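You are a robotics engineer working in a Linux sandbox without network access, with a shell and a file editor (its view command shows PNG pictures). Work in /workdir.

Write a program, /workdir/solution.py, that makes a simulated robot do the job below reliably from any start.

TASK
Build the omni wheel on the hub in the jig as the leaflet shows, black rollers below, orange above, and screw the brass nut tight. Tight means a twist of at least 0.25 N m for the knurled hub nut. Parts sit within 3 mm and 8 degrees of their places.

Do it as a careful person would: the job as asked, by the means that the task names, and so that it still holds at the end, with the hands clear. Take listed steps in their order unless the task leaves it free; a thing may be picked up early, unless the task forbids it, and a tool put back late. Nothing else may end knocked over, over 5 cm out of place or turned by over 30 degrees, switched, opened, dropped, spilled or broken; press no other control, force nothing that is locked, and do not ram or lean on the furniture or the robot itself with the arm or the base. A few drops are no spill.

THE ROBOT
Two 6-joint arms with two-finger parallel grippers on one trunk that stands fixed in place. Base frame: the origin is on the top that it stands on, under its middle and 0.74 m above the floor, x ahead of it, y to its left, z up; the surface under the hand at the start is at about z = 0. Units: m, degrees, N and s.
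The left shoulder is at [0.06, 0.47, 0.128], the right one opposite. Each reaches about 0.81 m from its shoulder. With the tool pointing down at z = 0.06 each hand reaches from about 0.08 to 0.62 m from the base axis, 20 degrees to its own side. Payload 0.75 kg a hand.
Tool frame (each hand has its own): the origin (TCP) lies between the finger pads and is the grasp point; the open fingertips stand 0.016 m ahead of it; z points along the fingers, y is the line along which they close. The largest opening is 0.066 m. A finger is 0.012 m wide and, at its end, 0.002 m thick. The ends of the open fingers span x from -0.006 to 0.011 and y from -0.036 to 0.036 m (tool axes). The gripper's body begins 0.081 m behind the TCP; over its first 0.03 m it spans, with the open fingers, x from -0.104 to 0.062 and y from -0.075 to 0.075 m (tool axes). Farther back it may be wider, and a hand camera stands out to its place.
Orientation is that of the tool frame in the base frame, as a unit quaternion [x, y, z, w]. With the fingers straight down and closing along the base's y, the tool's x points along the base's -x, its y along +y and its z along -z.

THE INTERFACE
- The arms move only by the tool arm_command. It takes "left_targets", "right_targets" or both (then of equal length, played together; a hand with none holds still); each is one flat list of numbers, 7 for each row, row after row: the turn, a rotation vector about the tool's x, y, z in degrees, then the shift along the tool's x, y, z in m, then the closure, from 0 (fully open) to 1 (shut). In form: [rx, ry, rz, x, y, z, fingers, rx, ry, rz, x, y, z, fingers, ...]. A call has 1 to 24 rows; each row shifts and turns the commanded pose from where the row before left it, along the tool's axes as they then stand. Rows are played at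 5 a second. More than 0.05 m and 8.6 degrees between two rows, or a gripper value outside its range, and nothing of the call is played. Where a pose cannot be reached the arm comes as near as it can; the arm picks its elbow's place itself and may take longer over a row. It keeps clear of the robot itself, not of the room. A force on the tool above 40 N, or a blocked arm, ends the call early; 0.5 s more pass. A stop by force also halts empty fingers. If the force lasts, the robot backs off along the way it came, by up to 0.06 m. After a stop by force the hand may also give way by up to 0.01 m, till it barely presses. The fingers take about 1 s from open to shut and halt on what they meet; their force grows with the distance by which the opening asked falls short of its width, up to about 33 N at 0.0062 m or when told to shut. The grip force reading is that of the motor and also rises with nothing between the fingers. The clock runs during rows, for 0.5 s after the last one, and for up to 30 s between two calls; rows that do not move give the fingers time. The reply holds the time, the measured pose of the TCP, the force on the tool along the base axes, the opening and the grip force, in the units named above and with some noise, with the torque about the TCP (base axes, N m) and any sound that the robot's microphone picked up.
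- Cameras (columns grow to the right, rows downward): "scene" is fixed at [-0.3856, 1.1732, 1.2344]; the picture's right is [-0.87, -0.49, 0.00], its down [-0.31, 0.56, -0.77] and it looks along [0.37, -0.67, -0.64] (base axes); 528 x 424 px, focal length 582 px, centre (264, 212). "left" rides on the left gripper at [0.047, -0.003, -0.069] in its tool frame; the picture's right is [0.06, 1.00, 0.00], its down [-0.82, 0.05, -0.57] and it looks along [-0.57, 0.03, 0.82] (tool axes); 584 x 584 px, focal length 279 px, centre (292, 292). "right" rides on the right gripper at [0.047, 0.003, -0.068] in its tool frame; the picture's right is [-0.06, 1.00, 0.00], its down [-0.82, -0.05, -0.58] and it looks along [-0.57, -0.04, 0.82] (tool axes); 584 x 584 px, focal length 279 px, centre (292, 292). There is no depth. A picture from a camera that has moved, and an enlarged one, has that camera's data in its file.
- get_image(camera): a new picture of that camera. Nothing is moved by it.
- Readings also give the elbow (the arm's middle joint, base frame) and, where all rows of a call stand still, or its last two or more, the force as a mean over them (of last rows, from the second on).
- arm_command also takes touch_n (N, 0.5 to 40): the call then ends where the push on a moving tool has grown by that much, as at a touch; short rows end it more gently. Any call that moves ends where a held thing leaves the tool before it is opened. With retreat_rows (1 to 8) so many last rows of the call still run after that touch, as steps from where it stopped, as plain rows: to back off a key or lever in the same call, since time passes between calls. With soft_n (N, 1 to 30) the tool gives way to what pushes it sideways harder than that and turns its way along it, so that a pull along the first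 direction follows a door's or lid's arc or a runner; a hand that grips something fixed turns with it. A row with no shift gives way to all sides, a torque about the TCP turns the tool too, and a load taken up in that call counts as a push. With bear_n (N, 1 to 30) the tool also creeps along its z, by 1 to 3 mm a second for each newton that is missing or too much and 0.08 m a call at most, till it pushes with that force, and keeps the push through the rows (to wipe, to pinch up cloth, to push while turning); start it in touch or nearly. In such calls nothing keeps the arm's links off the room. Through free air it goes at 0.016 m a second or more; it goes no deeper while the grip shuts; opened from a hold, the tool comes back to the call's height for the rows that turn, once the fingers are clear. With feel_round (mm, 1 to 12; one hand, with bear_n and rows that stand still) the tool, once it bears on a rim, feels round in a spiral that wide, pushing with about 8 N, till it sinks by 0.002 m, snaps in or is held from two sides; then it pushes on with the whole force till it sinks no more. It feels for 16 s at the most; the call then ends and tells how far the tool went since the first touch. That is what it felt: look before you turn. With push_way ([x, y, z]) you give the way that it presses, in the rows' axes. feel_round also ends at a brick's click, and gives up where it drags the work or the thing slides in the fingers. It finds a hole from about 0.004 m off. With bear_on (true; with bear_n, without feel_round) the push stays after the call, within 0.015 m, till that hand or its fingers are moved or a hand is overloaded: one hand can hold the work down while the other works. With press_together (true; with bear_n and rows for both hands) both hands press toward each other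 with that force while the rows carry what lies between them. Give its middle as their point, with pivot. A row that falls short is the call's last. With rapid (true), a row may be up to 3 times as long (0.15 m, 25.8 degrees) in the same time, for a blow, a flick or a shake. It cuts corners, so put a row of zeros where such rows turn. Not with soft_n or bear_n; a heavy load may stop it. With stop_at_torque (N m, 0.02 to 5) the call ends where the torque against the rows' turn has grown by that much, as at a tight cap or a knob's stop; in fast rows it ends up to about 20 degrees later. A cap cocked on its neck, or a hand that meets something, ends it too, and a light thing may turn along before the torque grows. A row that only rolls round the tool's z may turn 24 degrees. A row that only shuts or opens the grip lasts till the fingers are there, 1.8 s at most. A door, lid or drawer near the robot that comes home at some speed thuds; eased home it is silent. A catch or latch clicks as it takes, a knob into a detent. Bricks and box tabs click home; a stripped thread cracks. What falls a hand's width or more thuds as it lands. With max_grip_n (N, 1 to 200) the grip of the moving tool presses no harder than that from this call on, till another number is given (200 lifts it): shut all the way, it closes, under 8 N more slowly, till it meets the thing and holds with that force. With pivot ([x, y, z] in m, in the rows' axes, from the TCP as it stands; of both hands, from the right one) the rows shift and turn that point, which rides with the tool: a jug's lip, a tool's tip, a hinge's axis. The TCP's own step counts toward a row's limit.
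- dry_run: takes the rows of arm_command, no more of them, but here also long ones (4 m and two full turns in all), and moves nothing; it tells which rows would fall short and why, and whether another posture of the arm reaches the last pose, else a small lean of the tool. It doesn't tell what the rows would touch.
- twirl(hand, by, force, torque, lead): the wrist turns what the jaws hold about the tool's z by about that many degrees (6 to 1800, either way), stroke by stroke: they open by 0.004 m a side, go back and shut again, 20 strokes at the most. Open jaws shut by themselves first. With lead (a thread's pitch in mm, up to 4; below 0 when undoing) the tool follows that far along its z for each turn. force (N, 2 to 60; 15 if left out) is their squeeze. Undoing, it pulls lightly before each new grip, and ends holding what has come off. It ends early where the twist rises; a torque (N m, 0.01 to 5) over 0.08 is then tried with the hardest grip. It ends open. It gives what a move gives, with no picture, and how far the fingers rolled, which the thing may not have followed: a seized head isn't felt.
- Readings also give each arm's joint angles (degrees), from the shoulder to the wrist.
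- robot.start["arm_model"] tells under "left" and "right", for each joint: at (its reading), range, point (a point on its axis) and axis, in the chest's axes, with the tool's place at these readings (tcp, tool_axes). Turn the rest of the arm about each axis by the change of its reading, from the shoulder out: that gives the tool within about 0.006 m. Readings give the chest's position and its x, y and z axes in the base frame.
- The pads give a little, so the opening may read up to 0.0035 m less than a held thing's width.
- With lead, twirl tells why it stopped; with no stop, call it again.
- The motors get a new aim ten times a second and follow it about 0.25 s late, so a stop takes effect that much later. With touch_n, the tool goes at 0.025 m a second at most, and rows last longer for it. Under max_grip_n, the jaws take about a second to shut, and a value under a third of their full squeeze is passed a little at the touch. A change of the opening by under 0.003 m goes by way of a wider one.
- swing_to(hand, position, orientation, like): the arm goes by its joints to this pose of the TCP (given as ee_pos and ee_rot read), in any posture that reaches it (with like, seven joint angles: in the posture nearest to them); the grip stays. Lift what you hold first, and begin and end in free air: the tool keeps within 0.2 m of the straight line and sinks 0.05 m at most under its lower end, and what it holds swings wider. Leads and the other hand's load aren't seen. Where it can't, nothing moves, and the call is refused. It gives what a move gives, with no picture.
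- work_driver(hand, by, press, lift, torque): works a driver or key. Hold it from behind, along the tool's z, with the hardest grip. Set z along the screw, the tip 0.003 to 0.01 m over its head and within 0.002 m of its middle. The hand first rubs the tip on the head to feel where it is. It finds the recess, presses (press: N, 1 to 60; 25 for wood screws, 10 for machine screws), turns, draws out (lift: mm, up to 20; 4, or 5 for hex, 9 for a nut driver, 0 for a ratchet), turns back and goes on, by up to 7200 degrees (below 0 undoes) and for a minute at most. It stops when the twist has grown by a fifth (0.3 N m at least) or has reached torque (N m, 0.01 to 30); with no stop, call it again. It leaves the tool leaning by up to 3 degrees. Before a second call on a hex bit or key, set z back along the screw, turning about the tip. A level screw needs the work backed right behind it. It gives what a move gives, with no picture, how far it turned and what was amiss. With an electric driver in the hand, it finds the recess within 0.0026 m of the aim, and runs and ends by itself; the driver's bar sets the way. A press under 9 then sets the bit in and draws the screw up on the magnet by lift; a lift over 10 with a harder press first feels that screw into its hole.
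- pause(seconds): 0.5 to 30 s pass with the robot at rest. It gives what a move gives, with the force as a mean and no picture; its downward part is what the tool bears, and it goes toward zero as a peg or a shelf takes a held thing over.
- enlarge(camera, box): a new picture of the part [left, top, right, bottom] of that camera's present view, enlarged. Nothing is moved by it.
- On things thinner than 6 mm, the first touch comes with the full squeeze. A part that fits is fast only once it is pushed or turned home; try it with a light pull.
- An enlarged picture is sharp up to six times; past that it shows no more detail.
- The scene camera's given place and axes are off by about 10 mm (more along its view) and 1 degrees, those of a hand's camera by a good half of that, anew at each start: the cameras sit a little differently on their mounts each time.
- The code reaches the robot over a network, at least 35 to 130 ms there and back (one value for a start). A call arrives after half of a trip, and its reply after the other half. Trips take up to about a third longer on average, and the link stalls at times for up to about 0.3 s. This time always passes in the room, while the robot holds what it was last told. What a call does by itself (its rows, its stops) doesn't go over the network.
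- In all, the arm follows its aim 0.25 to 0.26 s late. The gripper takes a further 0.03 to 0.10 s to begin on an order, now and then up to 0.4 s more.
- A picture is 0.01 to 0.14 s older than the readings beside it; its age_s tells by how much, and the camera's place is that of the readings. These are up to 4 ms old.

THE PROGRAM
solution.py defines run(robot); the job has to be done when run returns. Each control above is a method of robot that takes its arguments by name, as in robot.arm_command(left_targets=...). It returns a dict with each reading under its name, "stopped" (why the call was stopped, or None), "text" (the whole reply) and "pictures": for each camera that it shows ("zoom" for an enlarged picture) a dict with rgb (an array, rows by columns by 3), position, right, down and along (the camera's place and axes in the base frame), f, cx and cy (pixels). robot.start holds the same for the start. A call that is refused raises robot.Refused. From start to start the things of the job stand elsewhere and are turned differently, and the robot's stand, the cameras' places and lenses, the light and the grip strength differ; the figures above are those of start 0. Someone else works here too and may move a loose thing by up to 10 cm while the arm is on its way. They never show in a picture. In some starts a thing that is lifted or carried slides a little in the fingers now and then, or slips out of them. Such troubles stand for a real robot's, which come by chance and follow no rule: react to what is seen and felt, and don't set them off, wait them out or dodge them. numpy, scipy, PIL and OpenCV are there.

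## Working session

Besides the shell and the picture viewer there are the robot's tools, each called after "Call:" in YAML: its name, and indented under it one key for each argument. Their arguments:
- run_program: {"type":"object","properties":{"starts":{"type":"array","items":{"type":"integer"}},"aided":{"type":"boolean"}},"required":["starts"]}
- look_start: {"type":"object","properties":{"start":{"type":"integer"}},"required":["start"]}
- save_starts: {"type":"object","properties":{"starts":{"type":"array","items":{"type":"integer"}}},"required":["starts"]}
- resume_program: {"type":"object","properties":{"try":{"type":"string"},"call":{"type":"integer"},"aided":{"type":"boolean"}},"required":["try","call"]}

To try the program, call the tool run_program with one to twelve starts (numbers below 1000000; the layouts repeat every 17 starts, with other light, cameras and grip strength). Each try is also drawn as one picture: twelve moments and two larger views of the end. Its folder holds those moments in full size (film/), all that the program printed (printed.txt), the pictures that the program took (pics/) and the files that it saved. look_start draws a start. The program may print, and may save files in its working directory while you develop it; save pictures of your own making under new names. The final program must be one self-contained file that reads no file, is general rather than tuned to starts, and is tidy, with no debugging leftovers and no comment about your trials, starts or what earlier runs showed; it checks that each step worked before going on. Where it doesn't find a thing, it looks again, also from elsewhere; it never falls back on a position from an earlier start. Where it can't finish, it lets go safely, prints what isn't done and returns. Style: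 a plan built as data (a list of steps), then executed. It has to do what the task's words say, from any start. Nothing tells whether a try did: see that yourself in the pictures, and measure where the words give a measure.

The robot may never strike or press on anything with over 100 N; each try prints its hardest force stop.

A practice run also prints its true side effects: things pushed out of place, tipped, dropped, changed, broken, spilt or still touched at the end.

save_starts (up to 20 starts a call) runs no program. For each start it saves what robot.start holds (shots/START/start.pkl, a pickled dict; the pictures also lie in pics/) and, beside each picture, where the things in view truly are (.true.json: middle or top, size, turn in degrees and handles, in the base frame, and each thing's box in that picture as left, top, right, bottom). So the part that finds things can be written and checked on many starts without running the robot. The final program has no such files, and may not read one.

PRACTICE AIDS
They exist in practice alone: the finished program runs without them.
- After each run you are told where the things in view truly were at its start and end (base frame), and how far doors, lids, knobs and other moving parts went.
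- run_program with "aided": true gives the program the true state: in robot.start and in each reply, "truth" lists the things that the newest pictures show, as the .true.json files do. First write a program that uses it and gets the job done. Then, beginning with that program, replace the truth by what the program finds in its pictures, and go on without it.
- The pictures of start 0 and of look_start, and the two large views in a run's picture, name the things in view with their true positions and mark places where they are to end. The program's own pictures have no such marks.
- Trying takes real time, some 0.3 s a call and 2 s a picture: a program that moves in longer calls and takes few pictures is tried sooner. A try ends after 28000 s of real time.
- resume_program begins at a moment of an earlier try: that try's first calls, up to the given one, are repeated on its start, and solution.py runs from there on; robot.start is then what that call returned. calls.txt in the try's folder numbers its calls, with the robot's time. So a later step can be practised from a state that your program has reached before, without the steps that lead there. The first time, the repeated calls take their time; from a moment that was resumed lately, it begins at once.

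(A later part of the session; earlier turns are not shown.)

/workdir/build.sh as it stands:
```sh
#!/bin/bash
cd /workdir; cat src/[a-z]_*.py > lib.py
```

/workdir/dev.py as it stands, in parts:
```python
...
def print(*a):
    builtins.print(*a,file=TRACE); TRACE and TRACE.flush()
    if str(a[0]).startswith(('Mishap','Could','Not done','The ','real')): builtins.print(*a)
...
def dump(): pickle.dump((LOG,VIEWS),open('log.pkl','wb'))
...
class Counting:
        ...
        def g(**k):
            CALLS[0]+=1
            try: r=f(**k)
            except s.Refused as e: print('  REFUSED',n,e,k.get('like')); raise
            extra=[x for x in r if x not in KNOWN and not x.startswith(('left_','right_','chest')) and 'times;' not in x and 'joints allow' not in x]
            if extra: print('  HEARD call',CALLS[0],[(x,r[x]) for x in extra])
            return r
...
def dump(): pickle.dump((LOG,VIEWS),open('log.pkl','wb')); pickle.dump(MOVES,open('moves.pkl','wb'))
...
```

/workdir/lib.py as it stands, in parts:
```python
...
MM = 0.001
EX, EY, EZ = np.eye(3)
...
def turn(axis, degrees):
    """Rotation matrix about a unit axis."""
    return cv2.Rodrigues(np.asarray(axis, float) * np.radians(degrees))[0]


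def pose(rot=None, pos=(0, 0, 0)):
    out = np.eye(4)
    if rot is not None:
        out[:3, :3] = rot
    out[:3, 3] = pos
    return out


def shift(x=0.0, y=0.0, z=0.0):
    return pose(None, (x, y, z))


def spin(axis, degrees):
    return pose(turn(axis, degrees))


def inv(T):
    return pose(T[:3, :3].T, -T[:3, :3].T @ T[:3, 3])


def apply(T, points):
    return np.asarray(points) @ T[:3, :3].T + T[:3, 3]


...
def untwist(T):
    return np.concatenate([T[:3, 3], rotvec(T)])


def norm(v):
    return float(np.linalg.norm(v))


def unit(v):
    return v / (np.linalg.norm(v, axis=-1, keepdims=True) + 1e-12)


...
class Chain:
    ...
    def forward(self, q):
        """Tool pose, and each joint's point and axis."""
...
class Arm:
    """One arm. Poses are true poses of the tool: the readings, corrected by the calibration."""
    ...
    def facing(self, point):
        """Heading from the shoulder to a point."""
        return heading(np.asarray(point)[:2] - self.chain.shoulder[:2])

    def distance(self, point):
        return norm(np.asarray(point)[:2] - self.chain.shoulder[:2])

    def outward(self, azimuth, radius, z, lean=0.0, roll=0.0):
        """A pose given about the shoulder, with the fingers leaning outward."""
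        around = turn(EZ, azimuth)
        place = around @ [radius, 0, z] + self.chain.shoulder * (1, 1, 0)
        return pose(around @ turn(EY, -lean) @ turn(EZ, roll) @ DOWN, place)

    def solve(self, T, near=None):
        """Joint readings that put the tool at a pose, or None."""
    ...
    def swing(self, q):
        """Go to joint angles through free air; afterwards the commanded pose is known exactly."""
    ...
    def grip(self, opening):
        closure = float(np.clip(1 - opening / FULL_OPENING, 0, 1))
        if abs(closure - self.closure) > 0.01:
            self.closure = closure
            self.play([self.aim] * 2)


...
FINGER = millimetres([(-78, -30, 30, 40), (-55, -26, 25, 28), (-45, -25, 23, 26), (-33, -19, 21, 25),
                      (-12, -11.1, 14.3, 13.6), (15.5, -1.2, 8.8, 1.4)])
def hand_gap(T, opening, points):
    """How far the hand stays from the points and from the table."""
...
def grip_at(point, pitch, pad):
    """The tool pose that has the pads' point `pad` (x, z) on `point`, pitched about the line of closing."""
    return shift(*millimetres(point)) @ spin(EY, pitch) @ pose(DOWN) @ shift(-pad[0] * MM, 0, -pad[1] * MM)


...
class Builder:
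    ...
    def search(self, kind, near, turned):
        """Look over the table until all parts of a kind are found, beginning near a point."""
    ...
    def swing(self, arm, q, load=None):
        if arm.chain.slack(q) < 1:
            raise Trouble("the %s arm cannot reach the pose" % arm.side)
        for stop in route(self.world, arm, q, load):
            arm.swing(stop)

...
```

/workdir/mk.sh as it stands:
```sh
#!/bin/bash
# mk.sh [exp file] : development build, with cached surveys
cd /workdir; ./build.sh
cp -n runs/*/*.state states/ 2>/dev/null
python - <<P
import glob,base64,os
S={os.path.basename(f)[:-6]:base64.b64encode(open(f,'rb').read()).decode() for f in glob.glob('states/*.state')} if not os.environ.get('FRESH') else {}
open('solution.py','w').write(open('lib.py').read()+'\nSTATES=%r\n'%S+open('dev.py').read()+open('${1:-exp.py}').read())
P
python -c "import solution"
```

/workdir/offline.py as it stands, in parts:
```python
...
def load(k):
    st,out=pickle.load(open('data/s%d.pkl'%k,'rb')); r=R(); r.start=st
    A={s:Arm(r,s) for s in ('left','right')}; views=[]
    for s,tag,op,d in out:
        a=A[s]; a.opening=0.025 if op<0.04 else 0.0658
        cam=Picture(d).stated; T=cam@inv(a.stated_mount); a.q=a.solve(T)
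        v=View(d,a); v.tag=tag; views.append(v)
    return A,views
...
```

View /workdir/tmp/m1.png

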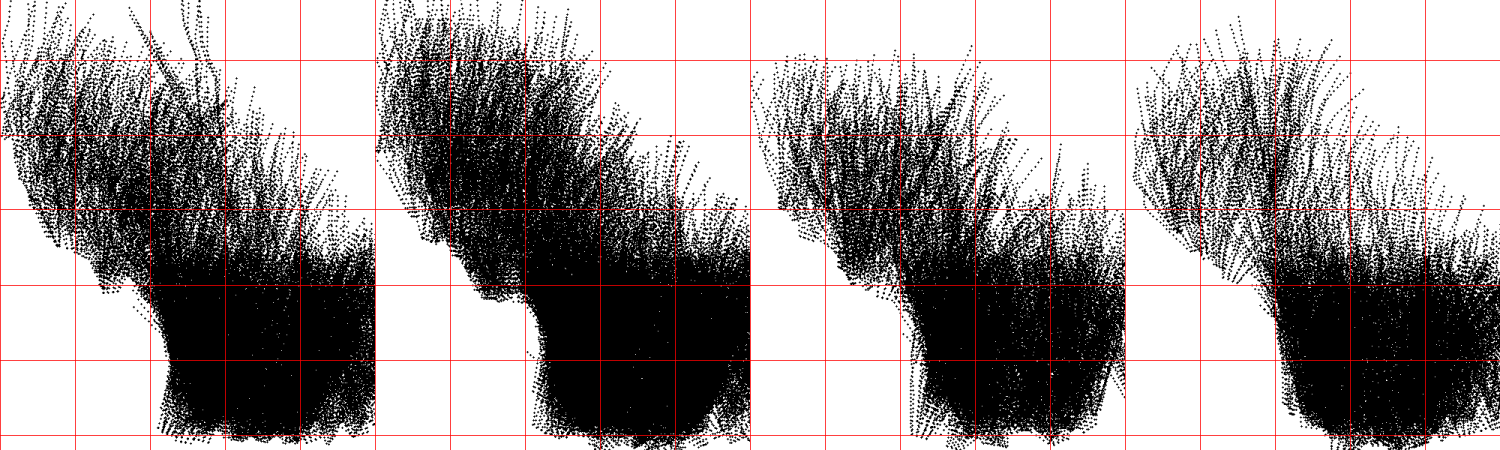

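```bash
cd /workdir; cat > t40.py <<'E'
import pickle
from lib import *
class R: start=pickle.load(open('shots/0/start.pkl','rb'))
arm=Arm(R,'right'); S=arm.chain.shoulder
B=pickle.load(open('tmp/B.pkl','rb'))
def finger_pts(opening):
    out=[]
    for z in np.linspace(-0.078,0.0155,24):
        lo,hi,th=(np.interp(z,FINGER[:,0],FINGER[:,k]) for k in (1,2,3))
        for x in np.linspace(lo,hi,4):
            for s in (1,-1):
                for y in (0,th): out.append((x,s*(opening/2+y),z))
    return np.array(out)
F=finger_pts(0.066)
np.set_printoptions(precision=1,suppress=True,linewidth=200)
def gap(P,pts,Rr=0.1,H=0.075):
    w=apply(P,pts); r=np.hypot(*(w[:,:2]-S[:2]).T); a,b=r-Rr,w[:,2]-H
    d=np.hypot(np.maximum(a,0),np.maximum(b,0))+np.minimum(np.maximum(a,b),0); k=d.argmin(); return d[k],pts[k],w[k],r[k]
if __name__=='__main__':
    L=[(P,q) for P,q in B if P[2,3]<0.04]
    G=[gap(P,F) for P,q in L]; g=np.array([x[0] for x in G])*1000
    print(np.percentile(g,[0,5,25,50,75,90,95,100]))
    az=np.array([arm.facing(P[:3,3]) for P,q in L]); roll=np.array([np.degrees(q[5]) for P,q in L])
    lean=np.array([np.degrees(np.arcsin(P[:3,2]@unit((P[:3,3]-S)*(1,1,0)))) for P,q in L])
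    for name,v,st in (('az',az,10),('roll',roll,20),('lean',lean,8)):
        for a in np.arange(v.min()//st*st,v.max(),st):
            m=(v>=a)&(v<a+st)&((lean<12)|(name=='lean'))
            if m.any(): print(name,a,m.sum(),np.percentile(g[m],[0,25,50,75,100]),np.median([G[k][1] for k in np.flatnonzero(m)],0)*1000)
    for run in ('025_start24','025_start21'):
        M=pickle.load(open('runs/%s/moves.pkl'%run,'rb')); n=0
        for side,st,goal,got,q,cl,op in M:
            if side=='right' and arm.distance(goal[:3,3])<0.17 and goal[2,3]<0.035 and n<8:
                n+=1; P=arm.chain.forward(q)[0]
                print(run,P[:3,3]*1000,goal[2,3]*1000,np.degrees(q),'open %.0f'%(op*1000),'gap full %.1f actual %.1f'%(gap(P,F)[0]*1000,gap(P,finger_pts(op))[0]*1000))
E
python t40.py
```

```text
[ 0.4  4.4 11.1 14.8 18.  26.6 39.9 93.6]
az 0.0 79 [ 4.3 10.7 13.5 15.8 39.2] [ 19.8  33.  -45.5]
az 10.0 87 [ 5.4 11.4 14.8 17.7 41.6] [  8.8 -33.  -45.5]
az 20.0 87 [ 5.3 14.4 16.5 18.3 39.9] [  7.7 -33.  -45.5]
az 30.0 23 [10.1 15.6 17.1 18.4 29.2] [-19.1 -49.3 -49.5]
az 40.0 19 [ 7.1 13.3 14.3 17.4 21.2] [ 12.1  33.  -41.4]
az 50.0 19 [ 8.9 13.3 15.6 18.8 31. ] [ -1.2  33.  -41.4]
az 60.0 18 [ 2.3  9.3 11.1 14.8 47.8] [ 20.8  33.  -49.5]
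az 70.0 24 [ 0.4  5.4  8.6 12.7 63.8] [ -6.3  33.  -39.4]
az 80.0 14 [ 1.5  4.3  7.2 14.2 28.4] [ 15.5 -45.7 -53.6]
az 90.0 21 [ 3.1  7.7 12.3 14.1 37.6] [-17.6  55.9 -41.4]
roll -180.0 13 [ 9.3 15.  18.3 29.1 32.2] [-25.   59.1 -45.5]
roll -160.0 21 [ 3.1 10.5 12.4 13.7 20.3] [-25.   59.1 -45.5]
roll -140.0 21 [ 2.8  9.5 14.1 15.2 20.9] [-25.   59.1 -45.5]
roll -120.0 26 [ 6.4  8.8 12.7 16.5 18.5] [-23.2  58.9 -43.4]
roll -100.0 17 [ 1.2 10.1 12.3 14.3 22.1] [ -8.   59.1 -45.5]
roll -80.0 31 [ 2.3 12.1 14.5 16.  21.1] [ 23.9  59.9 -49.5]
roll -60.0 29 [11.1 13.6 16.  18.8 42.6] [ 22.4  58.7 -45.5]
roll -40.0 21 [ 8.8 12.4 15.8 20.7 47.8] [ 23.9  58.4 -49.5]
roll -20.0 28 [ 7.1 13.8 15.8 19.8 32.6] [ 21.4  33.  -35.3]
roll 0.0 16 [ 5.1  9.7 14.4 17.3 19.9] [ 21.  -33.7 -33.3]
roll 20.0 27 [ 5.4 10.7 13.7 17.1 39.2] [ 23.9 -58.  -49.5]
roll 40.0 17 [ 4.5 11.  15.  19.7 37.6] [ 22.4 -58.7 -41.4]
roll 60.0 15 [10.  13.5 14.2 16.7 20. ] [ 21.  -58.  -33.3]
roll 80.0 36 [ 3.4 11.1 14.4 16.6 41.6] [  7.7 -58.4 -37.3]
roll 100.0 28 [ 0.4  8.9 13.5 16.4 63.8] [-18.4 -58.7 -41.4]
roll 120.0 21 [ 3.7 11.8 16.8 18.3 19.6] [-25.  -59.1 -45.5]
roll 140.0 17 [ 2.7 15.4 16.3 18.  31. ] [-25.  -59.9 -49.5]
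roll 160.0 7 [11.4 15.3 16.7 25.9 39.9] [-25.  -33.  -45.5]
lean -40.0 3 [ 8.4 13.  17.7 18.7 19.7] [  8.8 -34.4  15.5]
lean -32.0 26 [ 2.3 10.7 14.  17.5 20. ] [  8.8 -33.   15.5]
lean -24.0 30 [ 1.2 11.6 13.7 15.2 19.5] [  8.2 -34.4 -27.2]
lean -16.0 60 [ 0.4 11.6 15.  16.8 19.9] [  8.2 -33.  -33.3]
lean -8.0 129 [ 3.1 11.3 14.4 16.8 37.6] [ 12.1  33.  -45.5]
lean 0.0 105 [ 1.5 11.3 15.  18.4 39.2] [ 22.4  33.  -53.6]
lean 8.0 60 [ 2.   7.7 13.7 19.3 63.8] [ 25.2  33.  -69.9]
lean 16.0 43 [ 0.5  9.  15.8 38.3 76.9] [ 27.3 -33.  -78. ]
lean 24.0 31 [ 1.7 16.6 22.  32.3 93.6] [ 30. -73. -78.]
lean 32.0 2 [23.8 24.6 25.3 26.1 26.8] [-20.   0. -78.]
025_start24 [  41.4 -334.5   47.5] 19.28361779052851 [ 94.  -13.9 145.8   2.8  69.5 -38.4] open 32 gap full 9.9 actual 15.4
025_start24 [  32.8 -334.4   55.4] 18.507096864878772 [110.  -12.3 143.6  -6.2  73.4 -16.6] open 37 gap full 11.7 actual 16.4
025_start24 [  39.4 -335.1   49.9] 19.299069062945296 [ 96.6 -14.8 145.9   1.6  69.8 -36.4] open 32 gap full 9.2 actual 15.0
025_start24 [  34.4 -333.8   53.1] 18.519652965446916 [109.8 -11.9 143.8  -6.6  72.9 -16.7] open 37 gap full 11.6 actual 16.5
025_start24 [  39.7 -334.9   47.5] 19.296711237488914 [ 95.  -14.1 145.9   2.6  69.3 -38.7] open 32 gap full 9.4 actual 14.9
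025_start24 [  33.8 -334.3   55.6] 18.67778674879921 [109.4 -13.8 144.4  -6.1  72.5 -17.4] open 37 gap full 11.6 actual 16.5
025_start24 [  32.7 -334.3   53.9] 18.44261667972879 [110.5 -11.3 143.4  -6.6  73.6 -16.1] open 37 gap full 11.5 actual 16.4
025_start24 [  40.7 -334.7   47.9] 19.26150918978773 [ 95.3 -13.9 145.7   2.1  69.6 -37.5] open 32 gap full 9.4 actual 15.3
025_start21 [ 209.5 -476.6   65.8] 26.183670029131733 [-36.7 -15.2 147.8  25.9  73.9  37.3] open 37 gap full 5.0 actual 17.7
025_start21 [ 211.6 -460.8   56.7] 27.1342227445293 [-26.  -20.8 151.   24.1  66.2  47.9] open 37 gap full 1.3 actual 13.8
025_start21 [ 123.7 -329.9   23.9] 23.74210904691618 [ 84.2 -20.8 156.  -18.6  50.7 -84.2] open 37 gap full -9.4 actual 1.8
025_start21 [ 210.1 -457.    61.4] 29.710526970696414 [ -25.7  -22.3  151.2   24.5   67.3 -131.7] open 37 gap full 1.3 actual 13.2
025_start21 [ 210.3 -457.5   59.3] 28.089655980916067 [-17.5 -26.5 152.   18.7  63.1  60.3] open 37 gap full 0.9 actual 13.6
025_start21 [ 211.2 -449.4   54.9] 29.54543221765533 [ -15.   -26.1  152.8   19.6   61.2 -118.7] open 37 gap full -0.6 actual 11.6
025_start21 [ 210.1 -448.8   51.3] 28.497489047354495 [ -4.9 -28.5 153.6  11.6  57.5  76.3] open 37 gap full -1.0 actual 10.2
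025_start21 [ 209.9 -471.6   62.5] 26.529544340583122 [-35.3 -15.3 148.6  26.6  72.6  37.4] open 37 gap full 3.1 actual 15.7
```

```bash
cd /workdir; ls shots; python - <<'E'
import json,glob,numpy as np
for k in range(17):
    things={}
    for f in glob.glob('shots/%d/pics/*.true.json'%k):
        d=json.load(open(f)); d=d if isinstance(d,list) else d.get('things',d)
        for t in d:
            if 'centre' in t: things[tuple(t['centre'])]=t
    for c,t in things.items():
        if 'board' in t['name']: continue
        for s in (1,-1):
            v=np.array(c[:2])-(0.06,0.47*s); r=np.linalg.norm(v); az=np.degrees(np.arctan2(v[1],v[0]))
            if r<0.21: print(k,t['name'],c,'r %.3f az %.0f rel %.0f tilt %s'%(r,az,(t['yaw']-az+90)%180-90,t.get('tilt')))
    n=sum('wheel roller' in t['name'] for t in things.values())
    if n<12: print(k,'only',n,'rollers listed')
E
```

```text
0
1
10
11
12
13
14
15
16
2
3
4
5
6
7
8
9
0 wheel roller (0.224, -0.432, 0.013) r 0.168 az 13 rel 73 tilt 0
0 wheel roller (0.102, -0.344, 0.013) r 0.133 az 72 rel 61 tilt 0
1 wheel roller (0.261, 0.43, 0.021) r 0.205 az -11 rel 0 tilt 6
1 wheel roller (0.122, 0.339, 0.013) r 0.145 az -65 rel 50 tilt 0
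1 wheel roller (0.209, 0.523, 0.013) r 0.158 az 20 rel -6 tilt 0
1 wheel roller (0.243, -0.469, 0.013) r 0.183 az 0 rel -86 tilt 0
2 wheel roller (0.21, -0.564, 0.013) r 0.177 az -32 rel 23 tilt 0
3 wheel roller (0.06, -0.272, 0.013) r 0.198 az 90 rel -50 tilt 0
3 wheel roller (0.132, -0.277, 0.013) r 0.206 az 70 rel 71 tilt 0
4 wheel roller (0.263, 0.493, 0.013) r 0.204 az 6 rel 73 tilt 0
4 wheel roller (0.21, -0.441, 0.018) r 0.153 az 11 rel 83 tilt 34
4 wheel roller (0.125, -0.326, 0.016) r 0.158 az 66 rel -62 tilt 21
4 wheel roller (0.207, -0.371, 0.021) r 0.177 az 34 rel -18 tilt 0
5 wheel roller (0.067, 0.336, 0.013) r 0.134 az -87 rel 39 tilt 0
5 wheel roller (0.237, -0.385, 0.013) r 0.196 az 26 rel -50 tilt 0
6 wheel roller (0.262, 0.466, 0.013) r 0.202 az -1 rel -77 tilt 0
6 wheel roller (0.091, -0.317, 0.013) r 0.156 az 79 rel 3 tilt 0
7 wheel roller (0.256, 0.471, 0.013) r 0.196 az 0 rel 58 tilt 0
7 wheel roller (-0.001, 0.303, 0.013) r 0.178 az -110 rel -61 tilt 0
7 wheel roller (0.041, -0.338, 0.013) r 0.133 az 98 rel 33 tilt 0
7 wheel roller (0.264, -0.471, 0.013) r 0.204 az -0 rel 43 tilt 116
8 wheel roller (0.269, 0.482, 0.013) r 0.209 az 3 rel 67 tilt 0
8 wheel roller (0.219, 0.362, 0.021) r 0.192 az -34 rel -18 tilt 0
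8 wheel roller (0.265, -0.496, 0.013) r 0.207 az -7 rel 57 tilt 0
9 wheel roller (0.187, 0.488, 0.013) r 0.128 az 8 rel 25 tilt 56
9 wheel roller (0.259, 0.48, 0.013) r 0.199 az 3 rel 77 tilt 0
9 wheel roller (0.218, -0.481, 0.013) r 0.158 az -4 rel 40 tilt 0
10 wheel roller (0.123, -0.31, 0.013) r 0.172 az 69 rel 10 tilt 0
11 wheel roller (0.084, 0.321, 0.013) r 0.151 az -81 rel -25 tilt 0
11 wheel roller (0.185, -0.38, 0.013) r 0.154 az 36 rel 85 tilt 0
12 wheel roller (0.225, 0.485, 0.013) r 0.166 az 5 rel 76 tilt 0
12 wheel roller (0.206, -0.492, 0.013) r 0.148 az -9 rel -39 tilt 0
13 wheel roller (0.191, 0.545, 0.013) r 0.151 az 30 rel 42 tilt 0
13 wheel roller (0.16, -0.336, 0.013) r 0.167 az 53 rel 28 tilt 0
14 wheel roller (0.124, -0.345, 0.013) r 0.140 az 63 rel 7 tilt 0
15 wheel roller (0.231, 0.446, 0.013) r 0.173 az -8 rel -17 tilt 0
16 wheel roller (0.095, 0.341, 0.013) r 0.134 az -75 rel 9 tilt 0
16 wheel roller (0.125, -0.311, 0.013) r 0.172 az 68 rel -33 tilt 0
16 wheel roller (0.211, -0.466, 0.013) r 0.151 az 2 rel -1 tilt 0
16 only 11 rollers listed
```

```bash
cd /workdir; cat > exp_dry.py <<'E'

def rows_of(poses,c):
    steps=np.array([untwist(inv(a)@b) for a,b in zip(poses,poses[1:])])
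    return np.column_stack([np.degrees(steps[:,3:]),steps[:,:3],np.full(len(steps),c)]).ravel().tolist()
def run(robot):
    b=Builder(robot); rng=np.random.default_rng(2)
    for a in b.arms: a.swing(a.parked)
    arm=b.arms[1]; arm.swing(arm.solve(arm.outward(20,0.3,0.2,0,90))); here=arm.chain.forward(arm.aim)[0]
    for op in (66,32,2):
        arm.grip(op*MM)
        for c in (0,0.5,1): builtins.print(op,c,robot.dry_run(right_targets=rows_of([here,arm.outward(20,0.3,0.02,0,90),arm.outward(20,0.05,0.02,0,90)],c))['text'][70:100])
    out=[]
    for arm in b.arms[::-1]:
      arm.grip(32.4*MM)
      for roll in range(-150,151,30):
        arm.swing(arm.solve(arm.outward(-20*arm.sign,0.3,0.2,0,roll)))
        here=arm.chain.forward(arm.aim)[0]
        for k in range(60 if arm.sign<0 else 30):
            az=-arm.sign*rng.uniform(-40,112); z=rng.uniform(0.016,0.035)
            T=arm.outward(az,0.26,z,rng.uniform(-55,10),roll+rng.uniform(-15,15))
            way=turn(EZ,az)@EX
            T[:3,:3]=turn(way,rng.uniform(-25,25))@T[:3,:3]
            E=shift(*(-0.2*way))@T
            r=robot.dry_run(**{arm.side+'_targets':rows_of([here,arm.outward(az/2,0.26,0.2,0,roll),arm.outward(az,0.26,0.2,0,roll),T,E],arm.closure)})
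            out.append((arm.side,T,E,arm.opening,r['text']))
      arm.swing(arm.parked)
    pickle.dump(out,open('dry.pkl','wb'))
E
FRESH=1 ./mk.sh exp_dry.py
```

```text
(no output)
```

Call:
run_program:
  starts: [0]

```text
start 0: the program ran to its end; ended at 198 s after 1030 calls; force stops 0; side effects: none; picture: runs/028_start0/film.png
truly, at the start (base frame, m): slotted plate middle [0.216, 0.035, 0.006], turned 178.0 degrees; middle plate middle [0.145, -0.148, 0.015], turned -167.0 degrees; cover plate middle [0.503, -0.209, 0.006], turned 76.0 degrees; wheel roller middle [0.395, 0.22, 0.013], turned -65.0 degrees; wheel roller middle [0.278, 0.254, 0.013], turned -179.0 degrees; wheel roller middle [0.536, 0.38, 0.013], turned 121.0 degrees; wheel roller middle [0.451, 0.239, 0.013], turned -84.0 degrees; wheel roller middle [0.463, 0.391, 0.013], turned -61.0 degrees; wheel roller middle [0.424, 0.139, 0.013], turned -125.0 degrees; wheel roller middle [0.224, -0.432, 0.013], turned 86.0 degrees; wheel roller middle [0.458, -0.048, 0.013], turned -33.0 degrees; wheel roller middle [0.373, -0.13, 0.013], turned -138.0 degrees; wheel roller middle [0.198, -0.298, 0.016], turned 170.0 degrees; wheel roller middle [0.442, -0.356, 0.013], turned 62.0 degrees; wheel roller middle [0.102, -0.344, 0.013], turned -47.0 degrees; knurled hub nut middle [0.294, 0.186, 0.007], turned -85.0 degrees
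truly, at the end (base frame, m): slotted plate middle [0.216, 0.035, 0.006], turned 178.0 degrees; middle plate middle [0.145, -0.148, 0.015], turned -167.0 degrees; cover plate middle [0.503, -0.209, 0.006], turned 76.0 degrees; wheel roller middle [0.395, 0.22, 0.013], turned -65.0 degrees; wheel roller middle [0.278, 0.254, 0.013], turned -179.0 degrees; wheel roller middle [0.536, 0.38, 0.013], turned 121.0 degrees; wheel roller middle [0.451, 0.239, 0.013], turned -84.0 degrees; wheel roller middle [0.463, 0.391, 0.013], turned -61.0 degrees; wheel roller middle [0.424, 0.139, 0.013], turned -125.0 degrees; wheel roller middle [0.224, -0.432, 0.013], turned 86.0 degrees; wheel roller middle [0.458, -0.048, 0.013], turned -33.0 degrees; wheel roller middle [0.373, -0.13, 0.013], turned -138.0 degrees; wheel roller middle [0.198, -0.298, 0.016], turned 170.0 degrees; wheel roller middle [0.442, -0.356, 0.013], turned 62.0 degrees; wheel roller middle [0.102, -0.344, 0.013], turned -47.0 degrees; knurled hub nut middle [0.294, 0.186, 0.007], turned -85.0 degrees
66 0 t's body; short by 0.128 m and
66 0.5 t's body; short by 0.128 m and
66 1 t's body; short by 0.128 m and
32 0 t's body; short by 0.11 m and 
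32 0.5 t's body; short by 0.11 m and 
32 1 t's body; short by 0.11 m and 
2 0 t's body; short by 0.094 m and
2 0.5 t's body; short by 0.094 m and
2 1 t's body; short by 0.094 m and
```

```bash
cd /workdir; cat > t41.py <<'E'
import pickle,re,collections
from t40 import *
arms={s:Arm(R,s) for s in ('left','right')}
D=pickle.load(open('runs/028_start0/dry.pkl','rb'))
C=[]
for side,T,E,op,t in D:
    m=re.search(r"row 4: the arm would meet the robot's body; short by ([\d.]+) m and ([\d.]+)",t)
    if m and float(m[2])<1:
        d=unit(T[:3,3]-E[:3,3]); P=shift(*(d*float(m[1])))@E
        C.append((side,P,op))
def rel(side,P): return shift(*-arms[side].chain.shoulder*(1,1,0))@P
if __name__=='__main__':
    print(len(D),len(C),collections.Counter(re.sub(r'; short.*','',d[4])[-60:] for d in D).most_common(6))
    im=np.full((900,1800,3),255,np.uint8)
    for side,P,op in C:
        P=rel(side,P); out=unit(P[:3,3]*(1,1,0)); lean=np.degrees(np.arcsin(P[:3,2]@out))
        if lean<-25:
            w=apply(P,finger_pts(op)); w=w[w[:,2]<0.03]; p=w[np.hypot(w[:,0],w[:,1]).argmin()]
            cv2.circle(im,(int((900 if side=='left' else 0)+350+p[0]*3200),int(450-p[1]*3200)),3,cv2.applyColorMap(np.uint8([[np.clip(p[2]*8000,0,255)]]),cv2.COLORMAP_JET)[0,0].tolist(),-1)
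    for o in (0,900):
        for r in (0.1,0.11,0.12,0.13): cv2.circle(im,(o+350,450),int(r*3200),(180,180,180))
    cv2.imwrite('tmp/m1.png',cv2.resize(im,None,fx=0.75,fy=0.75,interpolation=cv2.INTER_AREA))
E
python t41.py
```

```text
990 954 [("all short: row 4 (row 4: the arm would meet the robot's body", 954), (': row 3, 4 (row 3: joint 6 at its end (1 is at the shoulder)', 20), ('ort: row 4 (row 4: joint 6 at its end (1 is at the shoulder)', 14), (" short: row 3, 4 (row 3: the arm would meet the robot's body", 2)]
```

View /workdir/tmp/m1.png

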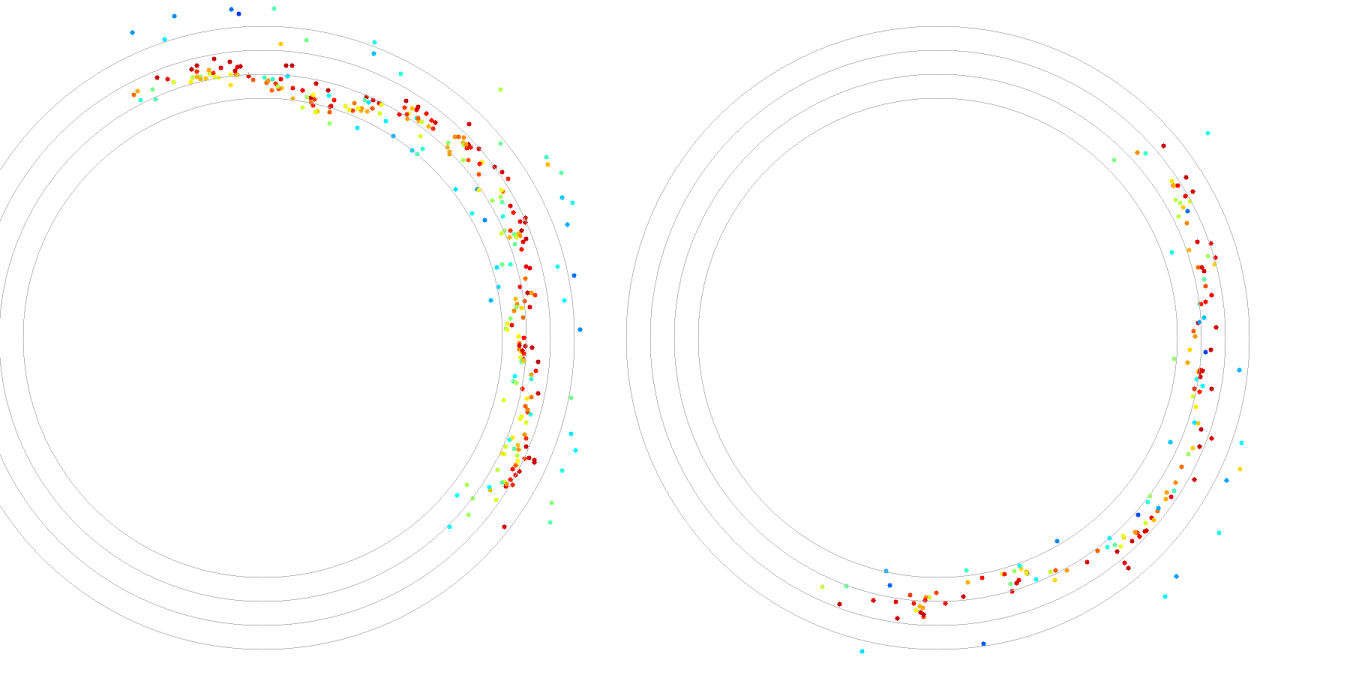

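```bash
cd /workdir; export OMP_NUM_THREADS=1 OPENBLAS_NUM_THREADS=1; cat > t42.py <<'E'
from t41 import *
import sys
ALL=[(s,rel(s,P),op) for s,P,op in C]+[('right',rel('right',P),0.066) for P,q in B if P[2,3]<0.09 and P[:3,2]@unit(rel('right',P)[:3,3]*(1,1,0))<0.15]
ALL=[a for a in ALL if apply(a[1],finger_pts(a[2]))[:,2].min()>-0.004]
def data(side):
    A=[a for a in ALL if a[0]==side]; return np.array([a[1] for a in A]),np.array([a[2] for a in A])
def dist(Ps,ops,hand,base):
    h=np.stack([hand[:,:3]*(1,s,1) for s in (1,-1)])[None]+np.array([1,-1])[None,:,None,None]*ops[:,None,None,None]/2*EY
    w=np.einsum('nij,nskj->nski',Ps[:,:3,:3],h)+Ps[:,None,None,:3,3]
    d=np.linalg.norm(w[:,:,:,None]-base[:,:3],axis=-1)-hand[:,3,None]-base[:,3]
    return d.reshape(len(Ps),-1)
if __name__=='__main__':
    Ps,ops=data('right'); print(len(Ps))
    best=None
    for seed in range(6):
        rng=np.random.default_rng(seed); K=4+seed%3; M=5
        base=np.array([(55*np.cos(a),55*np.sin(a),40,55) for a in np.radians(np.linspace(-40,115,K)+rng.uniform(-10,10,K))])*MM
        hand=np.array([(3,3,8,5),(2,6,-10,10),(0,10,-30,17),(0,15,-55,25),(0,30,-65,25)])*MM+rng.normal(0,2*MM,(M,4))
        x0=np.concatenate([hand.ravel(),base.ravel()])
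        f=lambda x:np.concatenate([dist(Ps,ops,x[:4*M].reshape(M,4),x[4*M:].reshape(K,4)).min(1)/MM,(x-x0)/0.03])
        r=least_squares(f,x0,loss='soft_l1',f_scale=0.7,x_scale=0.01,max_nfev=150)
        res=r.fun[:len(Ps)]; print(seed,K,round(r.cost),np.percentile(res,[0,1,5,25,50,75,95,99,100]))
        if best is None or r.cost<best[0]: best=(r.cost,r.x[:4*M].reshape(M,4),r.x[4*M:].reshape(K,4))
    print(best[1]/MM); print(best[2]/MM)
    Ps,ops=data('left')
    for m in (1,-1): print(m,np.percentile(dist(Ps,ops,best[1],best[2]*(1,m,1,1)).min(1)/MM,[0,1,5,25,50,75,95,99,100]))
    pickle.dump(best,open('tmp/sph.pkl','wb'))
E
time python t42.py
```

```text
978
0 4 754 [-12.5  -6.1  -3.2  -1.    0.    1.    3.    8.5  19.1]
1 5 761 [-13.2  -5.7  -3.2  -1.1   0.    1.    3.    7.8  18.4]
2 6 752 [-9.1 -5.3 -3.2 -1.1  0.   1.   2.9  9.3 15.1]
3 4 748 [-12.6  -6.2  -3.2  -1.   -0.    1.    3.    8.6  19.1]
4 5 1247 [-6.  -4.1 -2.9 -1.1  0.   1.1  9.5 26.6 59.2]
5 6 747 [-12.9  -5.7  -3.3  -1.    0.    1.    2.9   8.2  19.7]
[[   2.6   -0.4    6.9    8.6]
 [  24.5   24.4  -43.1   -2.1]
 [  12.1   12.   -42.8    9.5]
 [ -21.1   21.1  -43.     1.4]
 [  -6.5   -7.7 -355.   243.9]]
[[ 33.2 -24.6  63.1  83.7]
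 [ 55.5  -7.2  65.2  59.2]
 [ 40.5  32.7  59.5  69.8]
 [ 38.   26.   63.9  77.2]
 [  2.1  58.4  45.   47.7]
 [-18.4  32.5  60.4  83.6]]
1 [-9.  -5.9 -4.  -1.9  0.4  3.8 25.6 31.5 37.1]
-1 [-7.2 -5.2 -2.4 -0.5  0.8  2.1  4.6 11.4 12.3]
real	1m48.642s
user	1m46.589s
sys	0m0.122s
```

```bash
cd /workdir; export OMP_NUM_THREADS=1 OPENBLAS_NUM_THREADS=1; cat > t43.py <<'E'
from t42 import *
_,hand,base=pickle.load(open('tmp/sph.pkl','rb'))
cases=[(9,.128,-8,-25),(7,.133,98,33),(0,.133,72,61),(5,.134,87,-39),(16,.134,75,-9),(14,.14,63,7),(1,.145,65,-50),(11,.154,36,85),(12,.148,-9,-39),(99,.128,30,90),(99,.135,30,90),(99,.128,30,0)]
fam={'now':((0,8,16,24),(0,6,12,18),(0,),(9,)),'pitch':((0,8,16,24,32,40,48),(0,6,12,18),(0,),(9,)),'off6':((0,8,16,24),(0,6,12,18),(6,),(9,)),'off9':((0,8,16,24),(0,6,12,18),(9,),(9,)),'p32off8':((0,8,16,24,32),(0,6,12,18),(8,),(9,)),'p40off8':((0,8,16,24,32,40),(0,6,12,18),(8,),(9,)),'shallow':((0,8,16,24,32),(0,6,12,18,24,30),(8,),(11,12))}
for L,r,az,rl in cases:
    T=pose(turn(EZ,az+rl),(r*np.cos(np.radians(az)),r*np.sin(np.radians(az)),0.0127)); line='L%d r%.3f rel %d:'%(L,r,rl)
    for name,(ps,ls,offs,pads) in fam.items():
        best=(-1,)
        for p,l,o,pad,f,s1,s2,s3 in product(ps,ls,offs,pads,(0,180),(1,-1),(1,-1),(1,-1)):
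            tool=T@spin(EZ,f)@spin(EX,l*s1)@grip_at((o*s3,0,0),p*s2,(3.5,pad)); op=0.0324
            if hand_gap(tool,op,np.zeros((1,3)))<0.0003: continue
            g=dist(tool[None],np.array([op]),hand,base).min()
            if g>best[0]: best=(g,p*s2,l,pad)
        line+='  %s %.1f(p%d l%d)'%(name,best[0]/MM,*best[1:3])
    print(line)
E
python t43.py
```

```text
L9 r0.128 rel -25:  now 1.3(p24 l12)  pitch 9.7(p48 l12)  off6 6.9(p24 l12)  off9 9.7(p24 l12)  p32off8 13.0(p32 l6)  p40off8 15.6(p40 l12)  shallow 13.8(p32 l0)
L7 r0.133 rel 33:  now 5.3(p24 l12)  pitch 12.2(p48 l12)  off6 10.7(p24 l12)  off9 13.4(p24 l12)  p32off8 15.7(p32 l6)  p40off8 18.0(p40 l12)  shallow 16.4(p32 l0)
L0 r0.133 rel 61:  now 5.1(p24 l12)  pitch 13.6(p48 l12)  off6 7.3(p24 l12)  off9 8.9(p8 l18)  p32off8 11.5(p32 l12)  p40off8 14.9(p40 l12)  shallow 17.3(p8 l30)
L5 r0.134 rel -39:  now 16.4(p24 l12)  pitch 19.8(p48 l12)  off6 20.9(p24 l12)  off9 23.0(p24 l12)  p32off8 23.7(p32 l12)  p40off8 25.0(p40 l0)  shallow 24.7(p32 l6)
L16 r0.134 rel -9:  now 22.4(p24 l12)  pitch 26.7(p48 l12)  off6 28.2(p24 l12)  off9 31.1(p24 l12)  p32off8 33.0(p32 l12)  p40off8 33.3(p40 l12)  shallow 34.7(p32 l24)
L14 r0.140 rel 7:  now 29.3(p24 l12)  pitch 30.1(p48 l12)  off6 34.7(p24 l12)  off9 37.4(p24 l12)  p32off8 36.8(p32 l12)  p40off8 37.1(p40 l12)  shallow 37.3(p32 l12)
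L1 r0.145 rel -50:  now 11.1(p24 l12)  pitch 20.5(p48 l6)  off6 14.8(p24 l12)  off9 16.8(p24 l12)  p32off8 21.2(p32 l12)  p40off8 24.1(p40 l12)  shallow 24.4(p32 l24)
L11 r0.154 rel 85:  now 11.6(p-8 l18)  pitch 11.6(p-8 l18)  off6 11.7(p-8 l18)  off9 11.9(p8 l18)  p32off8 11.8(p8 l18)  p40off8 12.2(p40 l12)  shallow 20.0(p8 l30)
L12 r0.148 rel -39:  now 14.6(p24 l12)  pitch 23.8(p48 l12)  off6 19.4(p24 l12)  off9 21.9(p24 l12)  p32off8 26.3(p32 l12)  p40off8 27.5(p40 l0)  shallow 26.9(p32 l24)
L99 r0.128 rel 90:  now -13.2(p-8 l18)  pitch -13.2(p-8 l18)  off6 -13.2(p-8 l18)  off9 -12.7(p-8 l18)  p32off8 -13.0(p-8 l18)  p40off8 -13.0(p-8 l18)  shallow -3.7(p32 l24)
L99 r0.135 rel 90:  now -6.5(p-8 l18)  pitch -6.5(p-8 l18)  off6 -6.4(p-8 l18)  off9 -6.0(p-8 l18)  p32off8 -6.2(p-8 l18)  p40off8 -6.2(p-8 l18)  shallow 2.4(p8 l30)
L99 r0.128 rel 0:  now 12.3(p24 l6)  pitch 13.5(p48 l6)  off6 17.8(p24 l6)  off9 20.4(p24 l6)  p32off8 19.8(p32 l6)  p40off8 20.1(p40 l6)  shallow 20.1(p32 l6)
```

```bash
cd /workdir; export OMP_NUM_THREADS=1 OPENBLAS_NUM_THREADS=1; cat > t44.py <<'E'
from t42 import *
A=[(a[1] if a[0]=='right' else np.diag([1,-1,1,1])@a[1]@np.diag([1,-1,1,1]),a[2],a[0]) for a in ALL]
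Ps=np.array([a[0] for a in A]); ops=np.array([a[1] for a in A]); left=np.array([a[2]=='left' for a in A])
def corners(F,n):
    zs=np.linspace(F[0,0],F[-1,0],n) if n else F[:,0]; out=[]
    for z in zs:
        lo,hi,th=(np.interp(z,F[:,0],F[:,k]) for k in (1,2,3)); out+=[(lo,th,z),(hi,th,z)]
    return np.array(out)
def world(h):
    h=np.stack([h*(1,s,1) for s in (1,-1)])[None]+np.array([1,-1])[None,:,None,None]*ops[:,None,None,None]/2*EY
    return (np.einsum('nij,nskj->nski',Ps[:,:3,:3],h)+Ps[:,None,None,:3,3]).reshape(len(Ps),-1,3)
az0=np.degrees(np.arctan2(Ps[:,1,3],Ps[:,0,3]))
pc=[0,1,5,25,50,75,95,99,100]
for n in (0,12):
    w=world(corners(FINGER,n)); r=np.hypot(w[...,0],w[...,1]); az=np.degrees(np.arctan2(w[...,1],w[...,0]))
    for knots in ([0],np.arange(-45,121,15)):
        f=lambda x:(np.hypot(r-np.interp(az,knots,x[2:]),w[...,2]-x[0])-x[1]).min(1)/MM
        s=least_squares(f,[0.05,0.08]+[0.04]*len(knots),loss='soft_l1',x_scale=0.01)
        print(n,s.x/MM,np.percentile(s.fun,pc),'left',np.percentile(s.fun[left],[5,50,95]))
        if len(knots)==1: print([round(float(np.median(s.fun[(az0>a)&(az0<a+10)])),1) for a in range(-40,110,10)])
E
python t44.py
```

```text
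0 [54.9 73.4 44.1] [-16.1 -13.   -9.8  -3.8   0.    3.    8.4  23.5  50.2] left [-8.9  0.3 10.1]
[4.7, 2.6, 1.9, -3.1, -2.7, -0.1, 2.0, 3.1, 1.8, -0.7, -4.0, -8.7, -6.3, -2.3, 0.0]
0 [54.2 76.6 44.3 46.1 42.6 33.8 40.1 44.4 44.3 37.8 27.7 35.7 41.7 42.5] [-11.8  -6.2  -4.1  -1.5  -0.1   1.6   8.2  23.2  61.1] left [-3.5  0.3 14.1]
12 [55.4 70.4 47. ] [-15.5 -13.   -9.9  -3.8   0.    3.    8.5  23.5  49.8] left [-8.8  0.3 10.1]
[4.7, 2.6, 1.7, -2.9, -2.5, -0.2, 2.1, 3.1, 1.4, -0.3, -3.7, -8.5, -6.3, -2.2, 0.1]
12 [54.9 77.1 43.8 45.6 41.9 33.  39.3 43.8 43.4 37.3 26.9 35.2 41.1 42. ] [-12.1  -6.2  -4.2  -1.5  -0.    1.5   8.   23.1  60.6] left [-3.3  0.2 14. ]
```

```bash
cd /workdir; export OMP_NUM_THREADS=1 OPENBLAS_NUM_THREADS=1; sed -i '/^for n in (0,12)/,$d' t44.py; cat > t45.py <<'E'
from t44 import *
w=world(corners(FINGER,0)); print(w.shape)
x0=np.array([(44*np.cos(a),44*np.sin(a),54,76) for a in np.radians([-37,36,110])]).ravel()*MM
D=lambda x,w:(np.linalg.norm(w[:,:,None]-x.reshape(-1,4)[:,:3],axis=-1)-x.reshape(-1,4)[:,3]).min((1,2))/MM
s=least_squares(lambda x:D(x,w),x0,loss='soft_l1',x_scale=0.01); print(s.x.reshape(-1,4)/MM,np.percentile(s.fun,pc),np.percentile(s.fun[left],pc))
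bad=np.argsort(-s.fun)[:60:3]
for k in bad:
    P=Ps[k]; out=unit(P[:3,3]*(1,1,0)); l=apply(inv(P),(0,0,0.06))
    print('%.0f az %.0f r %.0f z %.0f lean %.0f op %.0f'%(s.fun[k],az0[k],norm(P[:2,3])/MM,P[2,3]/MM,np.degrees(np.arcsin(P[:3,2]@out)),ops[k]/MM),l/MM,left[k])
E
python t45.py
```

```text
(1283, 24, 3)
[[ 33.3 -24.1  54.5  81.4]
 [ 38.5  26.9  54.7  74.4]
 [-18.6  30.3  52.7  83.8]] [-11.5  -6.   -4.   -1.4  -0.    1.5   8.2  22.7  59.7] [-6.8 -5.3 -3.6 -1.1  0.4  1.8 13.1 34.5 43.3]
60 az 72 r 211 z 29 lean 8 op 66 [-189.4  -80.4  -56.3] False
35 az 25 r 182 z 18 lean 8 op 32 [175.5   6.9 -63.2] True
31 az 4 r 173 z 21 lean 8 op 66 [165.9 -14.3 -60.8] False
25 az 29 r 177 z 16 lean 5 op 66 [163.4 -54.2 -60.3] False
23 az 66 r 183 z 25 lean 1 op 32 [-20.  181.9 -35.5] False
22 az -20 r 198 z 21 lean 5 op 32 [  36.4 -190.3  -56.5] False
21 az 74 r 155 z 20 lean -1 op 32 [154.2 -23.1 -36. ] True
20 az 105 r 200 z 20 lean 6 op 32 [  40.5 -191.5  -57.6] True
19 az -12 r 199 z 17 lean 5 op 32 [ 19.6 193.8 -59. ] False
19 az -27 r 198 z 29 lean 7 op 32 [  36.9 -189.7  -53.1] False
18 az 19 r 164 z 17 lean -0 op 66 [-155.4   52.4  -43.2] False
16 az 79 r 188 z 27 lean 9 op 32 [  78.4 -162.4  -62.4] False
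16 az 57 r 151 z 25 lean 4 op 66 [148.5  -9.2 -43.7] False
15 az 70 r 186 z 23 lean 8 op 32 [ -95.3 -152.4  -60.7] True
15 az -7 r 194 z 17 lean 8 op 32 [ -40.1 -182.7  -67. ] False
14 az -13 r 179 z 22 lean 7 op 32 [-160.5   63.9  -60.2] False
13 az -34 r 194 z 16 lean 3 op 32 [ -71.2 -178.3  -52. ] False
11 az 42 r 149 z 29 lean 7 op 32 [145.4  -1.6 -45.1] False
10 az -6 r 175 z 16 lean -0 op 32 [-112.3 -134.6  -42.2] True
9 az 92 r 176 z 21 lean 5 op 32 [  85.  -150.8  -50.7] False
```

```bash
cd /workdir; export OMP_NUM_THREADS=1 OPENBLAS_NUM_THREADS=1; cat > t46.py <<'E'
import t44
from t44 import *
M=np.diag([1,-1,1,1])
A=[(rel(s,P) if s=='right' else M@rel(s,P)@M,op) for s,P,op in C]+[(rel('right',P),0.066) for P,q in B]
t44.Ps=Ps=np.array([a[0] for a in A]); t44.ops=np.array([a[1] for a in A])
SP=np.array([[33,-24,54,81],[38,27,54,75],[-19,30,54,84]])*MM
w=world(corners(FINGER,0)); g=(np.linalg.norm(w[:,:,None]-SP[:,:3],axis=-1)-SP[:,3]).min((1,2))/MM
low=Ps[:,2,3]<0.08
m=(g>6)&low; print(m.sum(),low.sum())
Q=[arm.solve(shift(*S*(1,1,0))@P) for P in Ps[m]]
E=np.array([np.degrees(q[2]) if q is not None else 0 for q in Q]); print('elbow',np.percentile(E,pc))
for back in (0.08,0.1,0.13,0.16,0.205):
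    p=Ps[:,:3,3]-back*Ps[:,:3,2]; d=np.linalg.norm(p-(0,0,0.128),axis=1)/MM; r=np.hypot(p[:,0],p[:,1])/MM
    print(back,'outliers d',np.percentile(d[m],pc),'r',np.percentile(r[m],pc),'others',np.percentile(d[~m&low],[0,5,25]))
for k in np.flatnonzero(m)[np.argsort(-g[m])][:40:2]:
    q=arm.solve(shift(*S*(1,1,0))@Ps[k]); print('%.0f'%g[k],None if q is None else np.degrees(q),Ps[k,:3,3]/MM)
E
python t46.py
```

```text
140 1510
elbow [148.2 149.4 150.2 153.1 155.6 157.8 163.5 165.8 166.1]
0.08 outliers d [114.2 130.3 142.5 165.1 178.5 190.4 217.1 227.5 228.4] r [113.8 129.3 141.5 162.4 175.8 187.7 213.4 224.9 225.7] others [126.1 151.2 165.2]
0.1 outliers d [111.3 128.6 140.2 160.5 174.3 185.8 207.7 217.9 219.6] r [107.8 127.7 140.1 160.1 173.5 185.5 207.3 217.4 218.8] others [125.7 150.8 166. ]
0.13 outliers d [113.7 128.5 141.9 159.6 170.8 183.6 196.6 206.5 210.9] r [ 99.8 122.4 139.1 158.  168.9 182.2 196.4 206.2 210.7] others [131.  152.1 170.6]
0.16 outliers d [123.4 129.6 146.7 161.9 173.3 187.5 197.9 205.7 210.1] r [ 93.1 116.5 132.1 153.8 167.1 180.8 193.6 203.3 207.7] others [126.9 158.8 178.5]
0.205 outliers d [133.  134.3 147.3 176.6 187.5 200.4 214.8 219.3 224.7] r [ 86.2 103.2 115.6 149.2 164.6 179.4 198.3 208.8 213.9] others [123.4 173.6 199.1]
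73 [  9.1 -13.2 155.2  -8.2  13.  173.8] [256.7  34.7  16.8]
62 [  48.8   -9.4  151.4  -48.6   35.5 -101.4] [219.6 119.4  22.3]
54 [  11.4  -13.8  153.3  -33.5   26.  -115.3] [247.    1.   21.9]
52 [  80.9  -12.3  154.   -38.6   25.5 -110.6] [ 90.8 227.6  15.6]
46 [ 46.3 -24.7 158.7  -4.5  34.3   1.6] [134.8 128.2  22.3]
45 [ 48.2 -27.  163.6  -9.9  18.3  14.1] [147.  148.6  24.7]
43 [ -0.6 -14.5 152.1  27.3  40.1 125.2] [204.2  56.8  22.3]
41 [ 27.6 -20.8 158.8 -16.8  12.7 165.7] [226.2 104.2  33.6]
40 [ 23.5 -24.8 159.8 -25.2  34.1  28.6] [189.6  30.5  25.2]
37 [ 47.7 -21.8 161.9 -47.9  31.9  69.9] [186.2  88.1  23.3]
37 [ 54.1 -15.1 158.2 -44.1  39.8  42.6] [176.4  92.1  15.5]
35 [ 87.8 -22.6 160.3 -34.6  39.9  46.8] [ 78.9 164.   21.9]
35 [ 49.  -15.6 155.5 -31.3  45.8  38.9] [165.   76.7  18.5]
32 [ 17.4 -22.8 157.8 -18.   41.4  28.7] [172.6  11.2  21.2]
31 [ 127.1  -11.   151.4  -32.7   47.  -105.6] [-48.9 195.   19.8]
29 [ 24.9 -21.  160.8 -38.3  31.8  59.8] [198.   20.1  17.6]
28 [113.3 -18.7 159.7 -54.5  27.6 -78. ] [-17.4 230.3  27. ]
26 [ 43.7 -21.6 158.   10.4  35.7 145.4] [116.1 140.2  15.4]
25 [102.3 -17.9 152.5 -27.3  50.2 -47.6] [ 31.6 184.3  34.5]
25 [ 32.6 -16.1 152.6  -1.7  37.6 -89.8] [171.1 105.4  16.7]
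```

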